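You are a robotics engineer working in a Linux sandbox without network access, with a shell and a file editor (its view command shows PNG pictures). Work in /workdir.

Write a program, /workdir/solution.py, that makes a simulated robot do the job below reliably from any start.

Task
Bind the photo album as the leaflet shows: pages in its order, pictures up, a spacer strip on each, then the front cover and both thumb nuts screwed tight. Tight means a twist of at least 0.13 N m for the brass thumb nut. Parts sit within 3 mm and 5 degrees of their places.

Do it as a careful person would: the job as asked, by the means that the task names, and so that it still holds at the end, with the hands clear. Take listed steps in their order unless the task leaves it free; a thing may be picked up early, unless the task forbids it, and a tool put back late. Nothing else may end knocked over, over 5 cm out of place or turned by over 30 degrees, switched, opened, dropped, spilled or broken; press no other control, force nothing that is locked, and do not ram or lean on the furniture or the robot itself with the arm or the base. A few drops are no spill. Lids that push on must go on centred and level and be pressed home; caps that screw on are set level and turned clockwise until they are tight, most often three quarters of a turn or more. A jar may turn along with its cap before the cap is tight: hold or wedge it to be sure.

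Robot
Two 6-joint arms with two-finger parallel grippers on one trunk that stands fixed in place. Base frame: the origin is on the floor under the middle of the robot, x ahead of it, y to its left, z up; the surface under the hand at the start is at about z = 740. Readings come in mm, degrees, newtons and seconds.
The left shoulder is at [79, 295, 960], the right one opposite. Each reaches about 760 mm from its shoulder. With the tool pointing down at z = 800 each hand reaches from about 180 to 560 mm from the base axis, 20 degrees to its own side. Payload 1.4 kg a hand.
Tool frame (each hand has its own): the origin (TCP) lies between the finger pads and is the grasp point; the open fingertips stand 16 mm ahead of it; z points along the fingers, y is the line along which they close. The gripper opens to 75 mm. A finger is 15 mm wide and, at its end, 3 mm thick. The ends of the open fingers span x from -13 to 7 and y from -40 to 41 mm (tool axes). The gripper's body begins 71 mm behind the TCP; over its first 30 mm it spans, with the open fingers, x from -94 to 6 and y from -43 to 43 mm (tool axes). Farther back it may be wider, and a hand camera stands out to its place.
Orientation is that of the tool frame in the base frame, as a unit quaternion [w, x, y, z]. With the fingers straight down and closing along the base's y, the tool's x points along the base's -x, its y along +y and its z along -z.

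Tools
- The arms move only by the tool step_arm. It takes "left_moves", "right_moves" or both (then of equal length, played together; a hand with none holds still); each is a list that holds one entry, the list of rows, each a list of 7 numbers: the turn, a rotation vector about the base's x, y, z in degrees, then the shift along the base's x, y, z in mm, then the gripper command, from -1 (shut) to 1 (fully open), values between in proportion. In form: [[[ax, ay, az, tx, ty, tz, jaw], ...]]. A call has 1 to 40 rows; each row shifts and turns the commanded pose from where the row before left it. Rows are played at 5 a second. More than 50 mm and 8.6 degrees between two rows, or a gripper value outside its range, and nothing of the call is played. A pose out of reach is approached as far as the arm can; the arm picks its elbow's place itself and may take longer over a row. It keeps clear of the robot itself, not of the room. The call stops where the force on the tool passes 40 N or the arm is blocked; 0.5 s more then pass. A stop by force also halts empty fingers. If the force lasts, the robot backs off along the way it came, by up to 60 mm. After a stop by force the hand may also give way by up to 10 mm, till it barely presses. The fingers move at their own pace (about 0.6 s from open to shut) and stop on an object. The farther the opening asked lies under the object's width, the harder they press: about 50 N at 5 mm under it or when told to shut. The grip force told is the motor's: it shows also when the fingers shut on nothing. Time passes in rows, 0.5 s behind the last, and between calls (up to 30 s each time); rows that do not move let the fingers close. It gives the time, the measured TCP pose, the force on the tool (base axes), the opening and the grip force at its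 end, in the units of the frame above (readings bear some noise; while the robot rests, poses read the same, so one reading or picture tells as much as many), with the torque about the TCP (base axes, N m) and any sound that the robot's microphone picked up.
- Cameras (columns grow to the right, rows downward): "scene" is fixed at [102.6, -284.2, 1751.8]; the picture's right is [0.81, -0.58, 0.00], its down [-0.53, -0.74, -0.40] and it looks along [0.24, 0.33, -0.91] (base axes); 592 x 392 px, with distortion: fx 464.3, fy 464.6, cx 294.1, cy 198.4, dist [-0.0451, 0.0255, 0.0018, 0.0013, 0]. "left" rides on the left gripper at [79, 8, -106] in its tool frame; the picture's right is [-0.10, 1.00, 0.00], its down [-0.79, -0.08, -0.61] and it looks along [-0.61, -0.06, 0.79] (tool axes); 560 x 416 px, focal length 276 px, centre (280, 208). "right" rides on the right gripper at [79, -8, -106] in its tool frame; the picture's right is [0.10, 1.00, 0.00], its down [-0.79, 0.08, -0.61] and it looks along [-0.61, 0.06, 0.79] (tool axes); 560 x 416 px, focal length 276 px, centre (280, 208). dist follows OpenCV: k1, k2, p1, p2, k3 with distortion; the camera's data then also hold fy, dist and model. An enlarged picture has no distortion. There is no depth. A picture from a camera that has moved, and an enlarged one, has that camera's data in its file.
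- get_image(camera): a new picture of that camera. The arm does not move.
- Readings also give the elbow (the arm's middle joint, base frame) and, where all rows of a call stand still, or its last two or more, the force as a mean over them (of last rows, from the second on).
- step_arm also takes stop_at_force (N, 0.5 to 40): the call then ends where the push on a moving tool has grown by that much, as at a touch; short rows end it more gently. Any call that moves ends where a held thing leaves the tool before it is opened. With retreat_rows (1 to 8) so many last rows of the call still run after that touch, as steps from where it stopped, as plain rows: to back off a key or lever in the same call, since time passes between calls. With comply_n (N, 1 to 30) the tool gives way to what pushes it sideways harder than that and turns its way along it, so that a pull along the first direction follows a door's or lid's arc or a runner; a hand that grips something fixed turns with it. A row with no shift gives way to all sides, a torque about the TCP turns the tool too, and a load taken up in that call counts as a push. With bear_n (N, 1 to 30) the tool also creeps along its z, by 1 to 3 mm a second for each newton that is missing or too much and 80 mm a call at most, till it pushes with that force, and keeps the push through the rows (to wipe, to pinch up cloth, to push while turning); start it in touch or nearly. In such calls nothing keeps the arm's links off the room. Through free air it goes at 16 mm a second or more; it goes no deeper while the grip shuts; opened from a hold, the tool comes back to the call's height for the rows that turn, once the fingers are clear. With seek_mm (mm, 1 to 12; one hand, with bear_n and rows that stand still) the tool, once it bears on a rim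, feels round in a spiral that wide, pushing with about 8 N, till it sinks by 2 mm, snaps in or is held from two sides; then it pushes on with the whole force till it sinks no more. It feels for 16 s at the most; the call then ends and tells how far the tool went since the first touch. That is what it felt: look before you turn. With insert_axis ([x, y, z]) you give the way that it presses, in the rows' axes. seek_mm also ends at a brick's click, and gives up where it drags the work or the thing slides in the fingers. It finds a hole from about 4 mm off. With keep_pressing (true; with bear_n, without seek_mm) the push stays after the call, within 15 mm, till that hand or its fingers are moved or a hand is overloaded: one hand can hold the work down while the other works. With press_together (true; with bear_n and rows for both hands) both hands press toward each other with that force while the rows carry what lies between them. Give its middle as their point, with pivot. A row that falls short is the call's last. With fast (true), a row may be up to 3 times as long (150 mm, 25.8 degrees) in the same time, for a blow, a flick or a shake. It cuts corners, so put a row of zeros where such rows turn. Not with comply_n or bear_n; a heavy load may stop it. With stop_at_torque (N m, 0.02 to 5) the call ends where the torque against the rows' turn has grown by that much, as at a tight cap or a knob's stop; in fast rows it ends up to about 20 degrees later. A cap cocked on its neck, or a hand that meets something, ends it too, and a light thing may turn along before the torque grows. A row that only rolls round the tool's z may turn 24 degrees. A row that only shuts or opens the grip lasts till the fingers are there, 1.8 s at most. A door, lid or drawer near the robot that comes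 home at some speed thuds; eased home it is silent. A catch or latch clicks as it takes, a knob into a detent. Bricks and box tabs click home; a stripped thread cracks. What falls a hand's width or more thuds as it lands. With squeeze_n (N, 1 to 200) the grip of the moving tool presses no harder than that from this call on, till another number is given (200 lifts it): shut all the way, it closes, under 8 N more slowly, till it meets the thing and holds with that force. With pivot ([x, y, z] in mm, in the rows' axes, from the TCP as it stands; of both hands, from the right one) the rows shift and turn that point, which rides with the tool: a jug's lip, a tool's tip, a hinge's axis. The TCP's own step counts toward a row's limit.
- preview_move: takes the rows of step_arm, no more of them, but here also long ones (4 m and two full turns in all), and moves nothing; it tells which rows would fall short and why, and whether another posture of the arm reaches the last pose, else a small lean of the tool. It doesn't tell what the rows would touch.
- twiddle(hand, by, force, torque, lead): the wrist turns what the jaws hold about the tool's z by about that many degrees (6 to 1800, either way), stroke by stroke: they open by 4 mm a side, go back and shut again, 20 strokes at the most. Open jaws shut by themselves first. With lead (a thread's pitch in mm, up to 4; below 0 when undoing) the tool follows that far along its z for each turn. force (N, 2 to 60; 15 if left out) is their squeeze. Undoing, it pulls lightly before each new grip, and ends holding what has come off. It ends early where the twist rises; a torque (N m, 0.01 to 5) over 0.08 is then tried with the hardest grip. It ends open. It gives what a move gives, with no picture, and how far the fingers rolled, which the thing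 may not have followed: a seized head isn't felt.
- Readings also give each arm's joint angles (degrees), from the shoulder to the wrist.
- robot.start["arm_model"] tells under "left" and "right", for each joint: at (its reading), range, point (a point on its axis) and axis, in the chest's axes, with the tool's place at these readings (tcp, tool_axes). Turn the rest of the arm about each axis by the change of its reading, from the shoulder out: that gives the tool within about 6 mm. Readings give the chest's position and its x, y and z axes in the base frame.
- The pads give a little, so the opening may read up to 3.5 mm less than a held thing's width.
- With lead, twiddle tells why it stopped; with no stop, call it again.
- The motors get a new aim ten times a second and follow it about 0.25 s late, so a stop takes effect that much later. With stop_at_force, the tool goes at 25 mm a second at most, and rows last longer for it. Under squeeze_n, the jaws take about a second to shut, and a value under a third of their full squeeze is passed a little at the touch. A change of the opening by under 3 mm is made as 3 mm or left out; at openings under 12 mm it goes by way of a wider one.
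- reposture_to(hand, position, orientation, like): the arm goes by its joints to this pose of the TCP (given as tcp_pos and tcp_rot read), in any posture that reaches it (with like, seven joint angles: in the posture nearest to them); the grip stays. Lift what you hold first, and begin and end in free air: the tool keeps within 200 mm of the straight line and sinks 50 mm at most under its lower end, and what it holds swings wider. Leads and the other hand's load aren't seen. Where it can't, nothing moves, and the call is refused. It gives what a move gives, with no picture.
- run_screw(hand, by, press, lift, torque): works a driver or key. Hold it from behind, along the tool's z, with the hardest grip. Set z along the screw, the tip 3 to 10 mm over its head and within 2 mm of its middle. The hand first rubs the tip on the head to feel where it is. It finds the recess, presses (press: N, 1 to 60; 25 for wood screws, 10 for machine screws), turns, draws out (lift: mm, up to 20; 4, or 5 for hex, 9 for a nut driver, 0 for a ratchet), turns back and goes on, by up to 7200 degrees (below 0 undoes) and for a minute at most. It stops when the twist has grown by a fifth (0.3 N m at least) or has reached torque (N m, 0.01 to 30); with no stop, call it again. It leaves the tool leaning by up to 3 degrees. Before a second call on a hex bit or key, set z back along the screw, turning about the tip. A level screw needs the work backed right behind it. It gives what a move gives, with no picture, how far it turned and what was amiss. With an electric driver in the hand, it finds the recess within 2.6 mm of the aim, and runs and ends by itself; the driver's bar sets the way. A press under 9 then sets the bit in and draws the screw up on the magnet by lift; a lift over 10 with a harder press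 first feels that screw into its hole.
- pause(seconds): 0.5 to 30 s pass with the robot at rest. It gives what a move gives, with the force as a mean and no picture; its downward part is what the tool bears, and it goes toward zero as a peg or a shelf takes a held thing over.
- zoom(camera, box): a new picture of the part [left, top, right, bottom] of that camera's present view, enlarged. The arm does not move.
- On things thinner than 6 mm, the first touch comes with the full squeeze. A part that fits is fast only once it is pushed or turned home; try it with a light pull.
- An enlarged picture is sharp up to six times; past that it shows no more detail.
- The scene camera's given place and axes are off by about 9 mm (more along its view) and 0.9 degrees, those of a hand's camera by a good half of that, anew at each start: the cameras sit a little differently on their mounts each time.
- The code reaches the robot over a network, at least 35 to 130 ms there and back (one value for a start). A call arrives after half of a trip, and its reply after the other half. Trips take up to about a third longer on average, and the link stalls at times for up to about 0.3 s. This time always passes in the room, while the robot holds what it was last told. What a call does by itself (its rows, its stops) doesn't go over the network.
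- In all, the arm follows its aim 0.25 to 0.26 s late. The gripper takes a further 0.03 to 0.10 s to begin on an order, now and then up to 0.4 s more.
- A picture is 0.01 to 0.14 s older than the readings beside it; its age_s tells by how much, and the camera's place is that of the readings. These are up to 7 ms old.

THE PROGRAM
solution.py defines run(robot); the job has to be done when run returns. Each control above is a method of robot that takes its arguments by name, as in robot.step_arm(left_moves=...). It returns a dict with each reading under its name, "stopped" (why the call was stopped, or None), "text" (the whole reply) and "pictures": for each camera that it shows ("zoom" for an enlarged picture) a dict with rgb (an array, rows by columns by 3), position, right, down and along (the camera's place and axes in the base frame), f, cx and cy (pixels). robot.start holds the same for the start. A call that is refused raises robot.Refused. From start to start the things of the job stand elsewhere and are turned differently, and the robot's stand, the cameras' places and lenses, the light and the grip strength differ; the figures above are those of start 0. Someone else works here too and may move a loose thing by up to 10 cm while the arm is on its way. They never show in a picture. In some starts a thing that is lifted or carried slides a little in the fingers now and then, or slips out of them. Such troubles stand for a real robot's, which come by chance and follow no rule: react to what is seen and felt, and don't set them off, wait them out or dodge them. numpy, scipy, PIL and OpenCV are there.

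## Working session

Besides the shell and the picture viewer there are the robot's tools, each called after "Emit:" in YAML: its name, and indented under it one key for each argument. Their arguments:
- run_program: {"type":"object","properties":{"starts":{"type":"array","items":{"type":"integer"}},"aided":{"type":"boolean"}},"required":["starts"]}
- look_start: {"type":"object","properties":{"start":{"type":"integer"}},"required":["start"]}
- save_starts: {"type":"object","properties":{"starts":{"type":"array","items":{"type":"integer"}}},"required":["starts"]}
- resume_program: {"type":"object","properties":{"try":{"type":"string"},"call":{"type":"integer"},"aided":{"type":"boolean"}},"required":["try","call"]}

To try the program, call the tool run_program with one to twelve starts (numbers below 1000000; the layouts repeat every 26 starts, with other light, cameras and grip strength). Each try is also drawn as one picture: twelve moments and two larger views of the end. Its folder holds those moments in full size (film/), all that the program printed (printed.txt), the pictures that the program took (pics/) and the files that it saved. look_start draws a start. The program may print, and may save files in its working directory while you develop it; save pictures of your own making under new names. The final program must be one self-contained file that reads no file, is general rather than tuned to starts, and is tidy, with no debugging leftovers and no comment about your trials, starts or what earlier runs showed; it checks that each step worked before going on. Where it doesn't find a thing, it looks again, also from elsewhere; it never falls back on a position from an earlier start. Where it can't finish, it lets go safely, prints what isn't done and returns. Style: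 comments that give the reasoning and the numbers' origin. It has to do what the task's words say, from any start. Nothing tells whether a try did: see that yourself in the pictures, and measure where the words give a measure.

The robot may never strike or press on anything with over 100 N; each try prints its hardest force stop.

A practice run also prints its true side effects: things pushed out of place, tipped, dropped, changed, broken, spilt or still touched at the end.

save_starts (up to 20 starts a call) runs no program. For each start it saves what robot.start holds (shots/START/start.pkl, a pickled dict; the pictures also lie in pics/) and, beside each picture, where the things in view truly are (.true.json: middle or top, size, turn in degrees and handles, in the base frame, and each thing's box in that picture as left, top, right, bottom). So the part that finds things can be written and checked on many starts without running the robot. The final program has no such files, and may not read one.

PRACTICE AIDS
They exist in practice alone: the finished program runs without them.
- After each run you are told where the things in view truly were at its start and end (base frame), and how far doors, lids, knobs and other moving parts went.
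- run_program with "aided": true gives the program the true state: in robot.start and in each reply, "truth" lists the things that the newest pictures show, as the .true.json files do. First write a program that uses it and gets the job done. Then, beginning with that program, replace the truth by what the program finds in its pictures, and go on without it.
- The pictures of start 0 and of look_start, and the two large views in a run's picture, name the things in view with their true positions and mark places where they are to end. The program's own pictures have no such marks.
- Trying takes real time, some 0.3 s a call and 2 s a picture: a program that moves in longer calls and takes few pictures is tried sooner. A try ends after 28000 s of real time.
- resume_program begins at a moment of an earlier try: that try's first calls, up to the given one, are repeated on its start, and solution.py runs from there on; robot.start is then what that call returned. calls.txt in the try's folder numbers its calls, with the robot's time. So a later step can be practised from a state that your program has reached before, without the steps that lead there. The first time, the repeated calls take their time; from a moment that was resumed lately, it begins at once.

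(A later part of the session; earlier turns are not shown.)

```bash
cd /workdir; cat src/c_vision.py src/d_arm.py
```

```text
# ---------------------------------------------------------------- fitting things to pictures
# The outlines of the modelled things are drawn into a picture, the nearest true edges are
# looked up across them, and cameras or things are moved till both agree.

class View:
    """The place of a camera, shared by all pictures taken from there."""

    def __init__(self, T):
        self.T = T


class Picture:
    def __init__(self, data, view):
        self.rgb, self.view, self.f = data["rgb"], view, data["f"]
        self.centre = np.array([data["cx"], data["cy"]]) - 0.5
        self.size = np.array(self.rgb.shape[1::-1])
        self.hidden = np.zeros(self.rgb.shape[:2], np.uint8)
        self.slopes = {}

    def project(self, X):
        x = apply(inv(self.view.T), X)
        return self.f * x[..., :2] / np.maximum(x[..., 2:], 1e-3) + self.centre

    def rays(self, u):
        x = (np.asarray(u, float) - self.centre) / self.f
        return unit(np.concatenate([x, np.ones_like(x[..., :1])], -1) @ self.view.T[:3, :3].T)

    def on_level(self, u, z):
        """Where the rays through these pixels meet the height z."""
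        d, eye = self.rays(u), self.view.T[:3, 3]
        return eye + d * (z - eye[2]) / d[..., 2:]

    def hide(self, pieces, margin):
        """Blank out convex pieces of the robot, grown by the margin in mm."""
        for X in pieces:
            depth = apply(inv(self.view.T), X)[:, 2]
            if depth.min() > 5:
                hull = cv2.convexHull(np.clip(self.project(X), -2e4, 2e4).astype(np.int32))
                cv2.fillConvexPoly(self.hidden, hull, 1)
                width = min(400, int(2 * margin * self.f / depth.mean()) + 3)
                cv2.polylines(self.hidden, [hull], True, 1, width)

    def shows(self, u):
        inside = ((u > 3) & (u < self.size - 4)).all(-1)
        at = np.where(inside[..., None], u, 0).astype(int)
        return inside & (self.hidden[at[..., 1], at[..., 0]] == 0)

    def edge_strength(self, u, normal, change, blur):
        """How much the pixels u (points x tries) look like edges with this change of tone."""
        if blur not in self.slopes:
            rgb = self.rgb.astype(np.float32)
            soft = cv2.GaussianBlur(rgb, (0, 0), blur)
            # Scaled so that a step reads as its relative height, whatever the blur.
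            scale = 0.31 * np.hypot(blur, 1) / (cv2.GaussianBlur(rgb, (0, 0), 3 * blur + 3) + 12)
            self.slopes[blur] = [(cv2.Sobel(soft, -1, a, 1 - a) * scale).astype(np.float32) @ MIX
                                 for a in (1, 0)]
        gx, gy = (cv2.remap(g, u.astype(np.float32), None, cv2.INTER_LINEAR) for g in self.slopes[blur])
        g = gx * normal[:, None, :1] + gy * normal[:, None, 1:]
        # Which side is brighter depends on the light; which way the hue changes does not.
        bright, hue = abs(g[..., 0]), (g[..., 1:] * unit(change[:, None, 1:])).sum(-1)
        return np.where(changes_hue(change)[:, None], np.maximum(0, 0.6 * hue + 0.8 * bright), bright)


def changes_hue(change):
    return norm(change[:, 1:]) > 0.3


def cast(bodies, eye, rays):
    """Distance and tone of what each ray meets first."""
    nearest = np.full(len(rays), 1e5)
    tones = np.tile(tone(COLOURS["wood"]), (len(rays), 1))
    for body in bodies:
        o, d = apply(inv(body.T), eye), rays @ body.T[:3, :3] + 1e-12
        for k, (span, colour) in enumerate(body.boxes):
            a, b = ((span - o)[:, :, None] / d.T)
            enter, leave = np.minimum(a, b).max(0), np.maximum(a, b).min(0)
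            hit = (enter < leave) & (enter > 0) & (enter < nearest)
            for hole in body.holes if k == 0 and hit.any() else ():
                hit &= np.maximum(*(norm(o[:2] + t[:, None] * d[:, :2] - hole)
                                    for t in (enter, leave))) > HOLE_RADIUS
            nearest[hit], tones[hit] = enter[hit], colour
        for x, top, r in body.rods:
            across, flat = o[:2] - (x, 0), (d[:, :2] ** 2).sum(1)
            middle = -(d[:, :2] @ across) / flat
            half = np.sqrt(np.maximum(middle ** 2 - (across @ across - r * r) / flat, 0))
            a, b = -o[2] / d[:, 2], (top - o[2]) / d[:, 2]
            enter = np.maximum(middle - half, np.minimum(a, b))
            hit = (enter < np.minimum(middle + half, np.maximum(a, b))) & (enter > 0) & (enter < nearest)
            nearest[hit], tones[hit] = enter[hit], tone(COLOURS["brass"])
    return nearest, tones


def outline(body, eye, f):
    """Points and tangents, about 7 pixels apart, on the edges that face the eye."""
    o, points, tangents = apply(inv(body.T), eye), [], []

    def line(p, q, pixels=7):
        n = int(norm(q - p) * f / norm(o - np.clip(o, p, q)) / pixels) + 1
        points.append(p + (q - p) * ((np.arange(n) + 0.5) / n)[:, None])
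        tangents.append(np.broadcast_to((q - p) / norm(q - p), (n, 3)))

    for span, _ in body.boxes:
        facing = np.array([o < span[0], o > span[1]])
        for k, i, j in itertools.product(range(3), (0, 1), (0, 1)):
            a, b = (k + 1) % 3, (k + 2) % 3
            if (facing[i, a] or facing[j, b]) and span[1, k] - span[0, k] > 5:
                ends = span.copy()
                ends[:, a], ends[:, b] = span[i, a], span[j, b]
                line(*ends)
    for x, top, r in body.rods:
        v = unit(o[:2] - (x, 0))
        for side in (-r, r):
            foot = np.array([x - side * v[1], side * v[0], 0])
            line(foot, foot + (0, 0, top), 4)
    for x, z, r in body.rings:
        a = np.linspace(0, 2 * np.pi, int(1.5 * r * f / norm(o - (x, 0, z))) + 6, endpoint=False)
        points.append(np.c_[x + r * np.cos(a), r * np.sin(a), np.full_like(a, z)])
        tangents.append(np.c_[-np.sin(a), np.cos(a), 0 * a])
    return apply(body.T, np.vstack(points)), np.vstack(tangents) @ body.T[:3, :3].T


class Edges:
    """The points of some bodies' outlines that a picture should show."""

    def __init__(self, picture, bodies, scene):
        eye = picture.view.T[:3, 3]
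        lines = [outline(body, eye, picture.f) for body in bodies]
        owner = np.repeat(np.arange(len(bodies)), [len(X) for X, _ in lines])
        X, tangent = (np.vstack(part) for part in zip(*lines))
        shown = picture.shows(picture.project(X))
        X, tangent, owner = X[shown], tangent[shown], owner[shown]
        u = picture.project(X)
        normal = unit(picture.project(X + 0.1 * tangent) - u)[:, ::-1] * (-1, 1)
        depth, tones = cast(bodies + [body for body in scene if body not in bodies], eye,
                            picture.rays(np.vstack([u, u + 0.7 * normal, u - 0.7 * normal])))
        _, ahead, behind = np.split(tones, 3)
        seen = depth[:len(u)] > norm(X - eye) - 0.4
        self.picture, self.X, self.u, self.owner = picture, X[seen], u[seen], owner[seen]
        self.normal, self.change = normal[seen].astype(np.float32), (ahead - behind)[seen]
        self.telling = changes_hue(self.change)

    def flow(self, freedom, bodies):
        """Pixels that each point moves by for one spread of each of the freedom's six ways."""
        moved = np.array([body in freedom.things for body in bodies], float)[self.owner]
        sign = moved - (self.picture.view in freedom.things)
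        step = 1e-3 * sign[:, None, None] * freedom.speeds(self.X)
        return (self.picture.project(self.X[:, None] + step) - self.u[:, None]) / 1e-3

    def candidates(self, reach):
        """Offsets along the normals at which the picture has edges, and their weights."""
        s = np.arange(-reach - 1.0, reach + 2)
        g = self.picture.edge_strength(self.u[:, None] + s[:, None] * self.normal[:, None],
                                       self.normal, self.change, 1.2)
        a, b, c = g[:, :-2], g[:, 1:-1], g[:, 2:]
        weight = np.where((b >= a) & (b > c) & (b > 0.1), np.minimum(b / 0.6, 1), 0)
        return (s[1:-1] + 0.5 * (a - c) / np.minimum(a - 2 * b + c, -1e-6),
                weight * np.where(self.telling, 1, 0.4)[:, None])


class Freedom:
    """Things that may be off together: by about `spread` along and about a frame's axes."""

    def __init__(self, things, spread, frame=None):
        self.things = things if isinstance(things, list) else [things]
        self.spread = np.array(spread, float)
        self.frame = self.things[0].T if frame is None else frame
        self.used = np.zeros(6)

    def speeds(self, X):
        axes = self.frame[:3, :3].T
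        swing = np.radians(np.cross(axes, (X - self.frame[:3, 3])[:, None]))
        return np.concatenate([np.broadcast_to(axes, swing.shape), swing], 1) * self.spread[:, None]

    def move(self, x):
        step = self.frame @ motion(self.spread * x) @ inv(self.frame)
        self.used, self.frame = self.used + x, step @ self.frame
        for thing in self.things:
            thing.T = step @ thing.T


def search(edges, freedom, bodies):
    """Try thousands of places within the freedom, from a blurred picture to the sharp one."""
    rng = np.random.default_rng(0)
    some = rng.permutation(np.flatnonzero(edges.telling))[:250]
    flow = edges.flow(freedom, bodies)[some]
    power, ways = np.linalg.eigh(np.einsum("nia,nja->ij", flow, flow) / len(some))
    pixels = np.sqrt(np.maximum(power, 1e-9))
    tries = np.vstack([np.zeros(6), rng.normal(size=(3000, 6))])
    for blur in (5, 3, 3, 2, 1.2):
        if blur <= max(norm(pixels), 2):
            u = edges.u[some, None] + tries @ flow
            strength = edges.picture.edge_strength(u, edges.normal[some], edges.change[some], blur)
            score = np.minimum(strength, 0.6).mean(0) - 0.002 * (tries ** 2).sum(1)
            best = tries[np.argsort(-score)[:25]]
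            scatter = (rng.normal(size=(1250, 6)) * np.minimum(0.6, 0.7 * blur / pixels)) @ ways.T
            tries = np.vstack([best, np.repeat(best, 50, 0) + scatter])
    freedom.move(tries[0])


def fit(pictures, bodies, freedoms, scene, coarse=True):
    """Move what is free till the bodies' outlines lie on the pictures' edges.

    With `coarse`, the first freedom is searched in the first picture beforehand. Returns
    for each body the share of its visible outline that found an edge (0 if it is unseen).
    """
    if coarse:
        edges = Edges(pictures[0], [b for b in bodies if b in freedoms[0].things] or bodies, scene)
        if edges.telling.sum() > 10:
            search(edges, freedoms[0], [b for b in bodies if b in freedoms[0].things] or bodies)
    for widths in ((4, 3, 2, 1.5), (1.5, 1, 0.8, 0.8)):
        sets = [e for e in (Edges(picture, bodies, scene) for picture in pictures) if len(e.u)]
        if not sets:
            return np.zeros(len(bodies))
        A = np.vstack([np.hstack([np.einsum("nia,na->ni", e.flow(freedom, bodies), e.normal)
                                  for freedom in freedoms]) for e in sets])
        offsets, weights = (np.vstack(part) for part in
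                            zip(*(e.candidates(int(2 * widths[0] + 1)) for e in sets)))
        used = np.concatenate([freedom.used for freedom in freedoms])
        x, rows = np.zeros(len(used)), np.arange(len(A))
        for width in np.repeat(widths, 3):
            pull = weights / (1 + ((offsets - (A @ x)[:, None]) / width) ** 2) ** 2
            choice = pull.argmax(1)
            # Neighbouring points err alike, so each counts as if it were good to 1.5 pixels.
            weight, offset = pull[rows, choice] / 1.5 ** 2, offsets[rows, choice]
            x = np.linalg.solve((A.T * weight) @ A + np.eye(len(x)), (A.T * weight) @ offset - used)
        for freedom, part in zip(freedoms, x.reshape(-1, 6)):
            freedom.move(part)
    owner, telling = (np.concatenate([getattr(e, key) for e in sets]) for key in ("owner", "telling"))
    found = telling & (weight > 0) & (abs(offset - A @ x) < 1.3)
    return np.bincount(owner, found, len(bodies)) / (np.bincount(owner, telling, len(bodies)) + 4)


# ---------------------------------------------------------------- the arms
# The readings are off by up to two centimetres, mostly through a constant error in each
# joint. Every picture of the board tells where a hand truly is, and the arm's model is
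# fitted to all of those. Postures in this program are true joint angles.

JOINTS = [0, 1, 3, 4, 5, 6]         # the third of the seven told joints is fixed
FRICTION = np.array([0.18, 0.6, 0.45, 0.3, 0.33, 0.35])     # degrees a moving joint trails by
LINK_WEIGHTS = np.array([14.4, 9.6, 4.6, 3.9, 6.9])         # N, upper arm to hand, estimated
FLEX = np.array([0, 0.1, 0.1, 0.7, 0.7, 0.7])               # degrees of sag for each N m

# What the model may be off by: its base, the joints' zeros, their flex, the camera's mount.
MODEL_SPREAD = np.array([[20, 20, 10, 0.3, 0.3, 2], [1.5, 1.5, 1.5, 3, 3, 3],
                         [0, 0.1, 0.1, 0.4, 0.4, 0.5], [4, 4, 4, 0.5, 0.5, 0.5]])
FINGERTIPS = np.array([[5.9, -39, 14.4], [5.9, 39, 14.4]])  # as the hand's camera sees them, open


class Arm:
    def __init__(self, start, side):
        model = start["arm_model"][side]
        chest = from_axes(start["chest position"], start["chest axes"])
        self.side = side
        self.zero, self.limits = np.array(model["at"])[JOINTS], np.array(model["range"])[JOINTS].T
        self.points = apply(chest, np.array(model["point"])[JOINTS])
        self.axes = unit(np.array(model["axis"])[JOINTS] @ chest[:3, :3].T)
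        self.tool_at_zero = chest @ from_axes(model["tcp"], model["tool_axes"])
        self.twists = np.zeros((6, 4, 4))
        self.twists[:, :3, :3] = np.cross(np.eye(3), self.axes[:, None])
        self.twists[:, :3, 3] = np.cross(self.points, self.axes)
        self.lens = start["pictures"][side]
        self.errors, self.fixes, self.tip_pixels = np.zeros((4, 6)), [], None
        self.light = 0.0                # sum of its camera's pictures with open fingers
        self.stand = np.eye(4)          # the robot's base in the board's frame
        self.read(start)
        self.told_mount = inv(self.reading) @ told_place(self.lens)
        self.update()
        self.command, self.jaw = self.reading, 75.0     # as last commanded
        self.aim = self.posture         # the posture that this command is meant to give
        self.heading = np.zeros(6)      # the way each joint went last
        self.droop = np.zeros(6)        # reading less command, friction apart
        self.load = None                # the part in its fingers
        self.load_in_hand = None        # that part's pose from the tool, as the model has the tool
        self.load_in_lens = None        # and from the hand's camera
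        self.taken_at = None            # the tool's pose when it gripped that part

    def read(self, reply):
        w, x, y, z = reply[self.side + "_tcp_rot"]
        self.reading = pose(reply[self.side + "_tcp_pos"], Rotation.from_quat([x, y, z, w]).as_matrix())
        self.angles = np.array(reply[self.side + "_joint angles"])[JOINTS]
        self.opening = reply[self.side + "_opening"]
        self.force = np.array(reply[self.side + "_force"])
        self.torque = np.array(reply[self.side + "_torque"])

    def update(self):
        self.base = self.stand @ pose(self.points[0]) @ motion(self.errors[0]) @ pose(-self.points[0])
        self.mount = self.told_mount @ motion(self.errors[3])

    def links(self, q):
        """How each link has moved from the told posture, in the robot's frame."""
        a = np.radians(q - self.zero)[..., None, None]
        M = np.eye(4) + np.sin(a) * self.twists + (1 - np.cos(a)) * (self.twists @ self.twists)
        for j in range(1, 6):
            M[..., j, :, :] = M[..., j - 1, :, :] @ M[..., j, :, :]
        return M

    def joints(self, M):
        R = M[..., :3, :3]
        return (R @ self.points[..., None])[..., 0] + M[..., :3, 3], (R @ self.axes[..., None])[..., 0]

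    def slack(self, q):
        """True less read joint angles."""
        M = self.links(q)
        points, axes = self.joints(M)
        palm = (M[..., 5:, :, :] @ self.tool_at_zero @ [-40, 0, -90, 1])[..., :3]
        middles = np.concatenate([(points[..., 1:5, :] + points[..., 2:, :]) / 2, palm], -2)
        levers = np.cross(middles[..., None, :, :] - points[..., None, :], [0, 0, -1e-3])
        carried = np.triu(np.ones((6, 5)), -1) * LINK_WEIGHTS
        torque = np.einsum("...jla,...ja,jl->...j", levers, axes, carried)
        return self.errors[1] + (FLEX + self.errors[2]) * torque

    @property
    def posture(self):
        return self.angles + self.slack(self.angles)

    def tool(self, q=None):
        """The true pose of the tool in the board's frame."""
        return self.base @ self.links(self.posture if q is None else q)[..., 5, :, :] @ self.tool_at_zero

    def order(self, q, heading):
        """The pose to command so that joints which go this way come to the posture q."""
        angles = q - self.slack(q - self.errors[1]) + FRICTION * heading - self.droop
        return self.links(angles)[..., 5, :, :] @ self.tool_at_zero

    def solve(self, T, seed=None):
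        """Postures for tool poses, and the degrees left to the joints' ends (< 0: no reach)."""
        goal = inv(self.base) @ T
        if seed is None:                # elbow up, turned toward the goal
            d = goal[..., :3, 3] - self.points[0]
            seed = np.zeros(T.shape[:-2] + (6,)) + (0, 35, 75, 45, 90, 0)
            seed[..., 0] = np.degrees(np.arctan2(d[..., 1], d[..., 0])) * self.axes[0, 2]
        q = np.zeros(T.shape[:-2] + (6,)) + seed
        # The elbow is straight at 14 degrees and the wrist locks up at its ends: stay off both.
        low, high = self.limits + self.errors[1] + [[0, 0, 20, 0, 4, 0], [0, 0, 0, 0, -4, 0]]
        for _ in range(30):
            M = self.links(q)
            points, axes = self.joints(M)
            tool = M[..., 5, :, :] @ self.tool_at_zero
            miss = gap(goal, tool) * (1, 1, 1, 3, 3, 3)
            if norm(miss).max() < 0.01:
                break
            J = np.concatenate([np.radians(np.cross(axes, tool[..., None, :3, 3] - points)), 3 * axes], -1)
            step = np.linalg.solve(J @ np.swapaxes(J, -1, -2) + 0.003 * np.eye(6), J @ miss[..., None])[..., 0]
            q = np.clip(q + step / np.maximum(1, abs(step).max(-1, keepdims=True) / 20), low, high)
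        return q, np.where(norm(miss) < 0.3, np.minimum(q - low, high - q).min(-1), -1.0)

    def learn(self, camera):
        """Fit the model anew, with one more true place of the hand's camera."""
        self.fixes = [fix for fix in self.fixes if abs(fix[0] - self.angles).max() > 2][-60:]
        self.fixes.append((self.angles, camera))
        angles, places = (np.array(part) for part in zip(*self.fixes))

        def misfit(x):
            self.errors = x.reshape(4, 6) * MODEL_SPREAD
            self.update()
            miss = gap(places, self.tool(angles + self.slack(angles)) @ self.mount)
            miss = (miss / (1, 1, 1, 0.2, 0.2, 0.2)).ravel()    # the gears' play, mm and degrees
            if self.tip_pixels is not None:
                tips = Picture(self.lens, View(self.mount)).project(FINGERTIPS)
                miss = np.r_[miss, (tips - self.tip_pixels).ravel() / 0.7]
            return np.r_[x, miss / (1 + (miss / 3) ** 2) ** 0.25]   # wild ones count for less

        misfit(least_squares(misfit, (self.errors / np.maximum(MODEL_SPREAD, 1e-9)).ravel(),
                             method="lm", ftol=1e-4).x)
        self.aim = self.posture

    def balls(self, q, opening=None):
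        """Middles and radii of balls that fill the arm and its load at the postures q."""
        M = self.base @ self.links(q)
        points, axes = self.joints(M)
        tool = M[..., 5, :, :] @ self.tool_at_zero
        hand = hand_balls(self.opening if opening is None else opening)
        if self.load is not None:
            load = body_balls(self.load)
            hand = np.vstack([hand, np.c_[apply(self.load_in_hand, load[:, :3]), load[:, 3]]])
        wrist = (tool @ [-44, 0, -167, 1])[..., :3]
        shoulder, elbow, cuff = (points[..., j, :] for j in (1, 2, 3))
        limb = [(wrist, 38), (wrist + 22 * axes[..., 4, :], 36), ((wrist + cuff) / 2, 42), (cuff, 48)]
        for t in (0.2, 0.4, 0.6, 0.8, 1):
            limb += [(cuff + t * (elbow - cuff), 55), (shoulder + t * (elbow - shoulder), 50)]
        middles = np.stack([middle for middle, _ in limb], -2)
        fingers = hand[:, :3] @ np.swapaxes(tool[..., :3, :3], -1, -2) + tool[..., None, :3, 3]
        return np.concatenate([middles, fingers], -2), np.r_[[r for _, r in limb], hand[:, 3]]


def told_place(data):
    return from_axes(data["position"], [data["right"], data["down"], data["along"]])


def hand_balls(opening):
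    """Rows of x, y, z and radius: wrist, camera with its stalk, rail and fingers."""
    rows = [(-44, 0, z, 31) for z in (-100, -120, -140)]
    rows += [(85, 0, -113, 24), (55, 0, -113, 16), (30, 0, -113, 16), (2, 0, -105, 22), (-80, 0, -95, 22)]
    rows += [(x, y, -73, 16) for x in (-83, -57, -31, -5) for y in (-33, -11, 11, 33)]
    for side in (-1, 1):
        rows += [(x, side * (opening / 2 + y), z, r) for x, y, z, r in (
            (2, 1.5, 13, 3.5), (-4, 1.5, 13, 3.5), (0, 2, 5, 5), (-10, 2, 4, 5), (-1, 3, -7, 7),
            (-17, 3, -8, 7), (-4, 4, -23, 10), (-26, 4, -23, 10), (-7, 9, -40, 13), (-27, 9, -40, 13),
            (-47, 9, -42, 13), (-9, 18, -56, 15), (-32, 18, -56, 15), (-54, 18, -56, 15), (-74, 18, -58, 15))]
    return np.array(rows, float)


def body_balls(body):
    """Balls of the body's thickness, at most 20 mm apart, over its first piece."""
    low, high = body.spans()[0]
    r = (high[2] - low[2]) / 2
    X = corners(*(np.linspace(low[k] + r, high[k] - r, int((high[k] - low[k]) / 20) + 2) for k in (0, 1)),
                [low[2] + r])
    return np.c_[X, np.full(len(X), r)]
```

```bash
cd /workdir; cat src/e_find.py src/f_rig.py
```

```text
# ---------------------------------------------------------------- finding things without a guess

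def find_fingertips(arm):
    """Pixels of the open fingertips: over several views only the fingers stay dark."""
    tips = []
    for u, v in Picture(arm.lens, View(arm.told_mount)).project(FINGERTIPS).astype(int):
        patch = cv2.resize(arm.light[v - 35:v + 45, u - 45:u + 45], None, fx=4, fy=4,
                           interpolation=cv2.INTER_CUBIC)
        dark = patch < 0.55 * np.percentile(patch, 2) + 0.45 * np.median(patch)
        finger = blobs(dark, 1)[0]
        end = finger[finger[:, 1] < finger[:, 1].min() + 14]
        tips.append((end.mean(0) - 1.5) / 4 + (u - 45, v - 35))
    return np.array(tips)


def blobs(mask, least):
    """The pixels (column, row) of a mask's connected patches, largest first."""
    _, labels, stats, _ = cv2.connectedComponentsWithStats(mask.astype(np.uint8))
    areas = stats[:, cv2.CC_STAT_AREA]
    return [np.argwhere(labels == k)[:, ::-1] for k in np.argsort(-areas) if k and areas[k] >= least]


def rectangle(X):
    """Middle, short side, long side and the long side's heading of the rectangle round X."""
    middle, (a, b), angle = cv2.minAreaRect(X[:, :2].astype(np.float32))
    return np.array(middle), min(a, b), max(a, b), angle + 90 * (b > a)


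def guess_boards(picture):
    """Poses that the board may have, going by blue patches of the back cover's size."""
    hue = tone(cv2.GaussianBlur(picture.rgb, (0, 0), 1))[..., 2]
    for limit in (-0.5, -0.9, -0.1, -1.3, 0.3):     # the light may have a warm or a cold cast
        for blob in blobs(hue < limit, 400):
            middle, short, long, heading = rectangle(picture.on_level(blob, JIG_Z + 3))
            if abs(np.log([short / 106, long / 150])).max() < 0.35:
                yield shift(*middle) @ turn(z=heading % 180 - 90)       # the racks are on the right


def guess_places(picture, part, level, area, scene, cast_of_light):
    """Poses, best first, at which a part may be lying flat on this level within the area.

    The picture is redrawn from above at 2 mm a cell. Cells count for the part where they
    are more like it than like what is known to be there; the part's shape is slid over them.
    """
    low, high = area.min(0), area.max(0)
    cells = np.stack(np.meshgrid(np.arange(low[0], high[0], 2.0), np.arange(low[1], high[1], 2.0),
                                 level + part.thickness, indexing="ij"), -1)[:, :, 0]
    u = picture.project(cells)
    shown = picture.shows(u)
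    columns, rows = u[shown].round().astype(int).T
    seen = tone(cv2.GaussianBlur(picture.rgb, (0, 0), 0.8)[rows, columns]) - cast_of_light
    known = cast([b for b in scene if b is not part], picture.view.T[:3, 3], picture.rays(u[shown]))[1]
    looks = tone([COLOURS[part.colour]] + [GLARE] * (part.colour == "brass"))

    def unlike(a, b):       # shade may darken a thing a lot, but little brightens it
        d = a - b
        return np.hypot(norm(d[..., 1:]), np.where(d[..., 0] > 0, 1.5, 0.6) * d[..., 0])

    votes = np.zeros(shown.shape, np.float32)
    votes[shown] = np.clip(4 * (unlike(seen, known) - unlike(seen[:, None], looks).min(1)), 0, 1)
    span = part.spans()[0]
    middle, half = span.mean(0), np.ptp(span, axis=0)[:2] / 2
    n = int(norm(half) / 2) + 4
    around = 2.0 * np.moveaxis(np.mgrid[-n:n + 1, -n:n + 1], 0, -1)
    headings, scores = [0] if part.rods else range(0, 180, 5), []
    for heading in headings:
        beyond = norm(around) - half[0] if part.rods else (abs(around @ turn(z=heading)[:2, :2]) - half).max(-1)
        inside, rim = beyond < 0, (beyond > 2) & (beyond < 8)
        scores.append(cv2.filter2D(votes, -1, inside / inside.sum() - rim / rim.sum(), borderType=cv2.BORDER_CONSTANT))
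    score, which = np.max(scores, 0), np.argmax(scores, 0)
    for _ in range(10):
        at = np.unravel_index(score.argmax(), score.shape)
        if score[at] < 0.3:
            return
        yield shift(*cells[at][:2], level) @ turn(z=headings[which[at]]) @ shift(*-middle[:2])
        score[(abs((cells - cells[at])[..., :2] @ turn(z=headings[which[at]])[:2, :2]) < 1.6 * half).all(-1)] = 0


def settle(part, scene):
    """Let a part down onto what lies under it: the lowest plane that clears all of that."""
    low, high = part.spans()[0]
    middle = (low + high) / 2 * (1, 1, 0)
    sole = corners(np.linspace(low[0], high[0], 28), np.linspace(low[1], high[1], 7), [0]) - middle
    sole = sole[norm(sole) <= high[0]] if part.rods else sole
    flat = shift(*apply(part.T, middle)[:2]) @ turn(z=heading_of(part.T))
    far_above = apply(flat, (0, 0, 5e4))
    ground = np.maximum(TABLE_Z, 5e4 - cast(scene, far_above, unit(apply(flat, sole + (0, 0, MAT_Z)) - far_above))[0])
    a, b, z = linprog([0, 0, 1], -(sole + (0, 0, 1)), -ground, bounds=[(-1, 1), (-1, 1), (0, None)]).x
    part.T = flat @ shift(z=z) @ turn(*np.degrees(np.arctan([b, -a]))) @ pose(-middle)


def find_leaflet(picture):
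    """The pose at which the leaflet's rim has white paper inside and wall or table outside."""
    def rim(margin):
        y, z = np.linspace(-210, 210, 40), np.linspace(0, 297, 30)
        return np.vstack([corners([0], y, (-margin, 297 + margin)), corners([0], (-210 - margin, 210 + margin), z)])

    # Wood and wall are yellowish, so the paper stands out best in the blue channel.
    blue = cv2.GaussianBlur(np.log(picture.rgb[..., 2] + np.float32(12)), (0, 0), 1)
    rims = np.array([rim(margin) for margin in (-3, -6, 3, 9)])

    def misfit(place):
        u = picture.project(apply(leaflet_pose(*place), rims)).astype(np.float32)
        level = cv2.remap(blue, u, None, cv2.INTER_LINEAR)
        return -(np.clip(level[:2] - level[2:], -0.4, 0.4) * picture.shows(u).all(0)).sum()

    behind_the_board = [(140, 300), (-250, 250), (734, 764), (-30, 30)]
    best = min((differential_evolution(misfit, behind_the_board, popsize=40, seed=seed, polish=False)
                for seed in range(4)), key=lambda result: result.fun)
    return leaflet_pose(*best.x)


# ---------------------------------------------------------------- looking and moving

LEVERS = np.array([8, 8, 6, 4, 3, 2])       # about how many mm a degree of each joint moves the hand
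CREEP = 1.5     # mm a row at which the soft joints no longer overshoot

# Where the hands have no business: the table, the leaflet's place behind the board, and
# what stands on the table beside the board.
KEEP_OUT = (Body("surroundings", np.eye(4)).box((-900, 900), (-900, 900), (0, TABLE_Z))
            .box((190, 900), (-900, 900), (0, 900)).box((250, 900), (-900, 900), (0, 1500))
            .box((-900, 900), (-900, -450), (0, 840)).box((-900, 900), (360, 900), (0, 800)))


class Trouble(Exception):
    """A step cannot go on as planned."""


class Lost(Trouble):
    """A part is not where it was, on the table or in the hand."""


class Path:
    """Rows for one arm, built from postures."""

    def __init__(self, arm):
        self.arm, self.rows = arm, []
        self.aim, self.heading, self.command, self.jaw = arm.aim, arm.heading, arm.command, arm.jaw

    def row(self, command):
        step = gap(command, self.command)
        parts = int(max(norm(step[:3]) / 49, norm(step[3:]) / 8.5)) + 1     # a row's limits
        # The robot keeps 0.1 mm and 0.01 degrees of a row; the rest goes into the next one.
        way, spin = (step[:3] / parts).round(1), (step[3:] / parts).round(2)
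        self.rows += [[*spin.tolist(), *way.tolist(), self.jaw / 37.5 - 1]] * parts
        self.command = pose(self.command[:3, 3] + parts * way, turn(*parts * spin) @ self.command)

    def to(self, q, pace=35, heading=None):
        """Go by the joints, `pace` mm a row, each joint commanded ahead by its friction."""
        change = q - self.aim
        if heading is None:
            heading = np.where(abs(change) > 0.1, np.sign(change), self.heading)
        count = int(max(norm(change * LEVERS) / pace, norm(change) / 7.5)) + 1
        for command in self.arm.order(np.linspace(self.aim, q, count + 1)[1:], heading):
            self.row(command)
        self.aim, self.heading = q, heading
        return self

    def line(self, T, pace=15, heading=None):
        """Take the tool to the pose T along a straight line."""
        start = self.arm.tool(self.aim)
        way = gap(T, start)
        for part in np.linspace(0, 1, int(norm(way) / 12) + 2)[1:]:
            step = pose(start[:3, 3] + part * way[:3], turn(*part * way[3:]) @ start)
            self.to(self.arm.solve(step, self.aim)[0], pace, heading)
        return self

    def along(self, way, pace=15, heading=None):
        return self.line(pose(way) @ self.arm.tool(self.aim), pace, heading)

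    def run_up(self, q, way):
        """Come to q with every joint already moving as it will to go on by `way`.

        Friction and the gears' play then lie on the same side each time, so the hand lands
        within half a millimetre of its last landing and goes on without a sideways jump.
        """
        change = q - self.arm.solve(pose(-np.asarray(way)) @ self.arm.tool(q), q)[0]
        heading = np.where(change > -0.15, 1, -1)
        back = q - heading * np.maximum(abs(change), 0.5 + 2 * FRICTION)
        return self.to(back, 15).rest(1).to((back + q) / 2, 4, heading).to(q, CREEP, heading).rest(1)

    def shake(self):
        """Rock each joint within its friction, so that a small force can lead the hand."""
        for _ in range(6):
            self.to(self.aim, 50, -self.heading).rest(1)
        return self

    def grip(self, opening):
        self.jaw = float(opening)
        return self.rest(1)

    def rest(self, rows):
        for _ in range(rows):
            self.row(self.command)
        return self


class Rig:
    """The robot with what it knows of the table."""

    def __init__(self, robot):
        self.robot = robot
        self.left, self.right = self.arms = [Arm(robot.start, side) for side in ("left", "right")]
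        self.board, self.album = make_board(), make_album()
        self.scene = [self.board, self.album]
        self.trunk = make_trunk()

    def other(self, arm):
        return self.left if arm is self.right else self.right

    def in_view(self):
        """All that can hide something; a thing in a hand is put where that hand has it."""
        loads = [arm.load for arm in self.arms if arm.load is not None]
        return self.scene + loads

    # -------- pictures

    def shoot(self, arm, view, points=None, other_view=None):
        """A picture from a hand's camera, enlarged round the points, with the robot blanked out."""
        if points is None:
            data = self.robot.get_image(camera=arm.side)["pictures"][arm.side]
        else:
            whole = Picture(arm.lens, view)
            u = np.clip(whole.project(points), 0, whole.size)
            # Past 4 pixels to the mm a picture shows rounded edges that the models lack.
            least = max(1 / 6, whole.f / (4 * norm(points.mean(0) - view.T[:3, 3])))
            half = whole.size / 2 * np.clip((np.ptp(u, axis=0) / whole.size).max(), least, 1)
            middle = np.clip((u.min(0) + u.max(0)) / 2, half, whole.size - half)
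            box = [float(edge) for edge in (*(middle - half), *(middle + half))]
            data = self.robot.zoom(camera=arm.side, box=box)["pictures"]["zoom"]
        picture, other = Picture(data, view), self.other(arm)
        for each, own in ((arm, view), (other, other_view)):
            tool = each.tool() if own is None else own.T @ inv(each.mount)
            margin = 6 if each.tip_pixels is None else 3 if own is None else 1
            picture.hide([apply(tool, X) for X in hand_shape(each.opening)], margin)
        cube = corners(*[(-0.7, 0.7)] * 3)
        picture.hide([middle + r * cube for middle, r in zip(*other.balls(other.posture)) if r > 20], 0)
        return picture

    def place_camera(self, picture, known):
        """Fit a wide picture's view to the board. Unless it is well known, the back cover leads the way."""
        expected = picture.view.T
        guesses = [(expected, (3, 3, 3, 0.7, 0.7, 0.7), None)] if known else [
            (inv(board) @ expected, (4, 4, 12, 3, 3, 2), shift(z=JIG_Z)) for board in guess_boards(picture)]
        for picture.view.T, spread, pivot in guesses + [(expected, (8, 8, 8, 3, 3, 3), None)]:
            if fit([picture], [self.board, self.album], [Freedom(picture.view, spread, pivot)], self.in_view())[0] > 0.6:
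                return True
        picture.view.T = expected
        return False

    def fix(self, arm):
        """Find a hand's true place from a wide picture of the board, and return the picture."""
        picture = self.shoot(arm, View(arm.tool() @ arm.mount))
        known = len(arm.fixes) > 2
        if arm.opening > 74.5:
            arm.light = arm.light + picture.rgb.max(-1).astype(np.float32)
            arm.tip_pixels = find_fingertips(arm) if known else None
        if self.place_camera(picture, known):
            arm.learn(picture.view.T)
        return picture

    # -------- room to move

    def room(self, arm, q, ignore=(), opening=None, others=None):
        """The least distance from the arm at the postures q to anything else."""
        middles, radii = arm.balls(np.atleast_2d(q), opening)
        X, r = middles.reshape(-1, 3), np.tile(radii, len(middles))
        least = np.full(len(X), 60.0)
        for body in [KEEP_OUT, self.trunk] + [b for b in self.scene if b not in ignore]:
            spans, Y = np.array(body.spans()), apply(inv(body.T), X)
            near = norm(Y - np.clip(Y, spans.min((0, 1)), spans.max((0, 1)))) - r < least
            least[near] = np.minimum(least[near], body.distance(X[near]) - r[near])
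        other = self.other(arm)
        for posture in [other.posture] if others is None else others:
            Y, s = other.balls(posture)
            least = np.minimum(least, (cdist(X, Y) - s).min(1) - r)
        shoulder = norm(middles - apply(arm.base, arm.points[1])) - radii - 65
        return np.minimum(least.reshape(len(middles), -1).min(1), shoulder[:, radii < 50].min(1))

    def route(self, arm, goal, margin):
        """Postures that lead to the goal: straight if that is free, else by one or two more."""
        ends = np.array([arm.aim, goal])
        tight = self.room(arm, ends)

        def length(a, b):
            return norm((a - b) * LEVERS)

        def free(a, b):
            q = np.linspace(a, b, int(length(a, b) / 15) + 2)
            # Close to its ends a way need not have more room than they have.
            needed = np.minimum(margin, (tight - 1 + 0.05 * length(q[:, None], ends)).min(1))
            return all((self.room(arm, q[k::3]) >= needed[k::3]).all() for k in range(min(3, len(q))))

        if free(*ends):
            return [goal]
        rng = np.random.default_rng(0)
        for _ in range(4):
            seeds = ends[0] + np.clip(rng.uniform(-0.3, 1.3, (150, 1)), 0, 1) * (ends[1] - ends[0])
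            tools = arm.tool(seeds)
            for T in tools:
                T[:3, :3] = (turn(*rng.normal(0, 14, 3)) @ T)[:3, :3]
                T[:3, 3] += rng.uniform((-110, -50, 0), (20, 50, 200))
            q, reach = arm.solve(tools, seeds)
            q = q[reach > 1]
            q = q[self.room(arm, q) > margin + 5]
            q = q[np.argsort(length(q[:, None], ends).sum(1))[:50]]
            first, last = ([via for via in q if free(end, via)] for end in ends)
            pairs = sorted(itertools.product(first, last),
                           key=lambda p: length(ends[0], p[0]) + length(*p) + length(p[1], goal))
            for a, b in pairs[:100]:
                if free(a, b):
                    return [a, b, goal]
        raise Trouble(f"no free way for the {arm.side} arm")

    def viewpoint(self, arm, points, direction, distance, others=None, margin=25):
        """A posture whose camera has the points in clear view from about that direction."""
        rng, count, target = np.random.default_rng(0), 1500, points.mean(0)
        lens = Picture(arm.lens, View(np.eye(4)))
        back = unit(unit(direction) + rng.normal(0, 0.3, (count, 3)) * rng.uniform(0, 1, (count, 1)))
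        far = distance * rng.uniform(1, 1.4, count)
        # The fingers fill the picture from row 160 down, so the target goes above them.
        ahead = lens.rays(rng.uniform((130, 55), (430, 125), (count, 2)))

        def triad(a, b):
            b = unit(np.cross(a, b))
            return np.stack([a, b, np.cross(a, b)], -1)

        cameras = np.tile(np.eye(4), (count, 1, 1))
        cameras[:, :3, :3] = triad(-back, rng.normal(size=(count, 3))) @ np.swapaxes(triad(ahead, (1, 0, 0)), 1, 2)
        cameras[:, :3, 3] = target + far[:, None] * back
        x = (points - cameras[:, None, :3, 3]) @ cameras[:, :3, :3]
        u = lens.f * x[..., :2] / x[..., 2:] + lens.centre
        unseen = ((u < 12) | (u > (548, 160))).any(-1)
        other = self.other(arm)
        middles, radii = other.balls(other.posture if others is None else others[0])
        sight = unit(cameras[:, None, :3, 3] - points)
        for middle, r in zip(middles[radii > 6], radii[radii > 6]):
            depth = np.maximum(0, (sight * (middle - points)).sum(-1))
            unseen |= norm(middle - points) ** 2 - depth ** 2 < r * r
        q, reach = arm.solve(cameras @ inv(arm.mount))
        cost = (3 * unseen.mean(1) + 2 * norm(back - unit(direction)) + far / distance
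                + norm((q - arm.aim) * LEVERS) / 2000)
        order = [k for k in np.argsort(cost) if reach[k] > 3]
        for batch in np.array_split(order, len(order) // 40 + 1) if order else ():
            roomy = self.room(arm, q[batch], opening=75, others=others and others + [other.posture]) > margin
            if roomy.any():
                return q[batch[roomy.argmax()]]
        raise Trouble(f"no place for the {arm.side} camera to look from")

    # -------- moves

    def play(self, path, **options):
        """Play a path's rows. Returns why the robot stopped short, or None."""
        arm = path.arm
        for first in range(0, len(path.rows), 40):
            rows = path.rows[first:first + 40]
            reply = self.robot.step_arm(**{arm.side + "_moves": [rows]}, **options)
            self.take(reply)
            if reply["stopped"]:
                arm.command, arm.aim = arm.reading, arm.posture
                return reply["stopped"]
        arm.command, arm.aim, arm.heading, arm.jaw = path.command, path.aim, path.heading, path.jaw
        return None

    def take(self, reply):
        for arm in self.arms:
            arm.read(reply)
            if arm.load is not None:
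                arm.load.T = arm.tool() @ arm.load_in_hand

    def do(self, path, **options):
        arm, stopped = path.arm, self.play(path, **options)
        if arm.load is not None and arm.opening < 0.4 * arm.load.width:
            raise Lost(f"the {arm.load.name} has left the fingers")
        if stopped:
            raise Trouble(f"the {arm.side} arm stopped: {stopped}")

    def reach(self, arm, T, seed=None):
        q, spare = arm.solve(T, seed)
        if np.min(spare) < 0:
            raise Trouble(f"a place is out of the {arm.side} arm's reach")
        return q

    def rest_posture(self, arm, place=(260, 450, 1040)):
        """High up on the arm's own side, fingers down."""
        side = 1 if arm is self.left else -1
        return arm.solve(arm.stand @ pose(np.multiply(place, (1, side, 1)), DOWN))[0]

    def park(self, arm):
        path = Path(arm)
        for q in self.route(arm, self.rest_posture(arm), 15):
            path.to(q, 50)
        self.do(path.rest(2))

    def with_room(self, arm, plan):
        """Make a plan for an arm; where there is none, have the other arm step aside first."""
        try:
            return plan()
        except Trouble:
            self.park(self.other(arm))
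            return plan()

    def travel(self, arm, goal, margin=15, way=None):
        """Go to a posture through free air; with `way`, end in a run-up for going on so."""
        before = goal if way is None else arm.solve(pose(-np.asarray(way)) @ arm.tool(goal), goal)[0]
        if self.room(arm, goal)[0] < min(margin, self.room(arm, goal, others=[])[0]):
            self.park(self.other(arm))
        path = Path(arm)
        for q in self.with_room(arm, lambda: self.route(arm, before, margin)):
            path.to(q, 35 if arm.load else 50)
        self.do(path.rest(2) if way is None else path.run_up(goal, way))
        if way is not None:
            lag = np.clip(arm.posture - goal, -1, 1)
            arm.droop, arm.aim = arm.droop + lag, goal + lag

    def look(self, arm, points, direction, distance, others=None, margin=25):
        """Take an empty hand to where it sees the points, and return its wide picture."""
        goal = self.with_room(arm, lambda: self.viewpoint(arm, points, direction, distance, others, margin))
        self.travel(arm, goal, margin - 8)
        # A joint that is commanded ahead creeps on, so the lead is taken off for a steady view.
        self.do(Path(arm).to(arm.posture, heading=np.zeros(6)).grip(75).rest(2))
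        return self.fix(arm)
```

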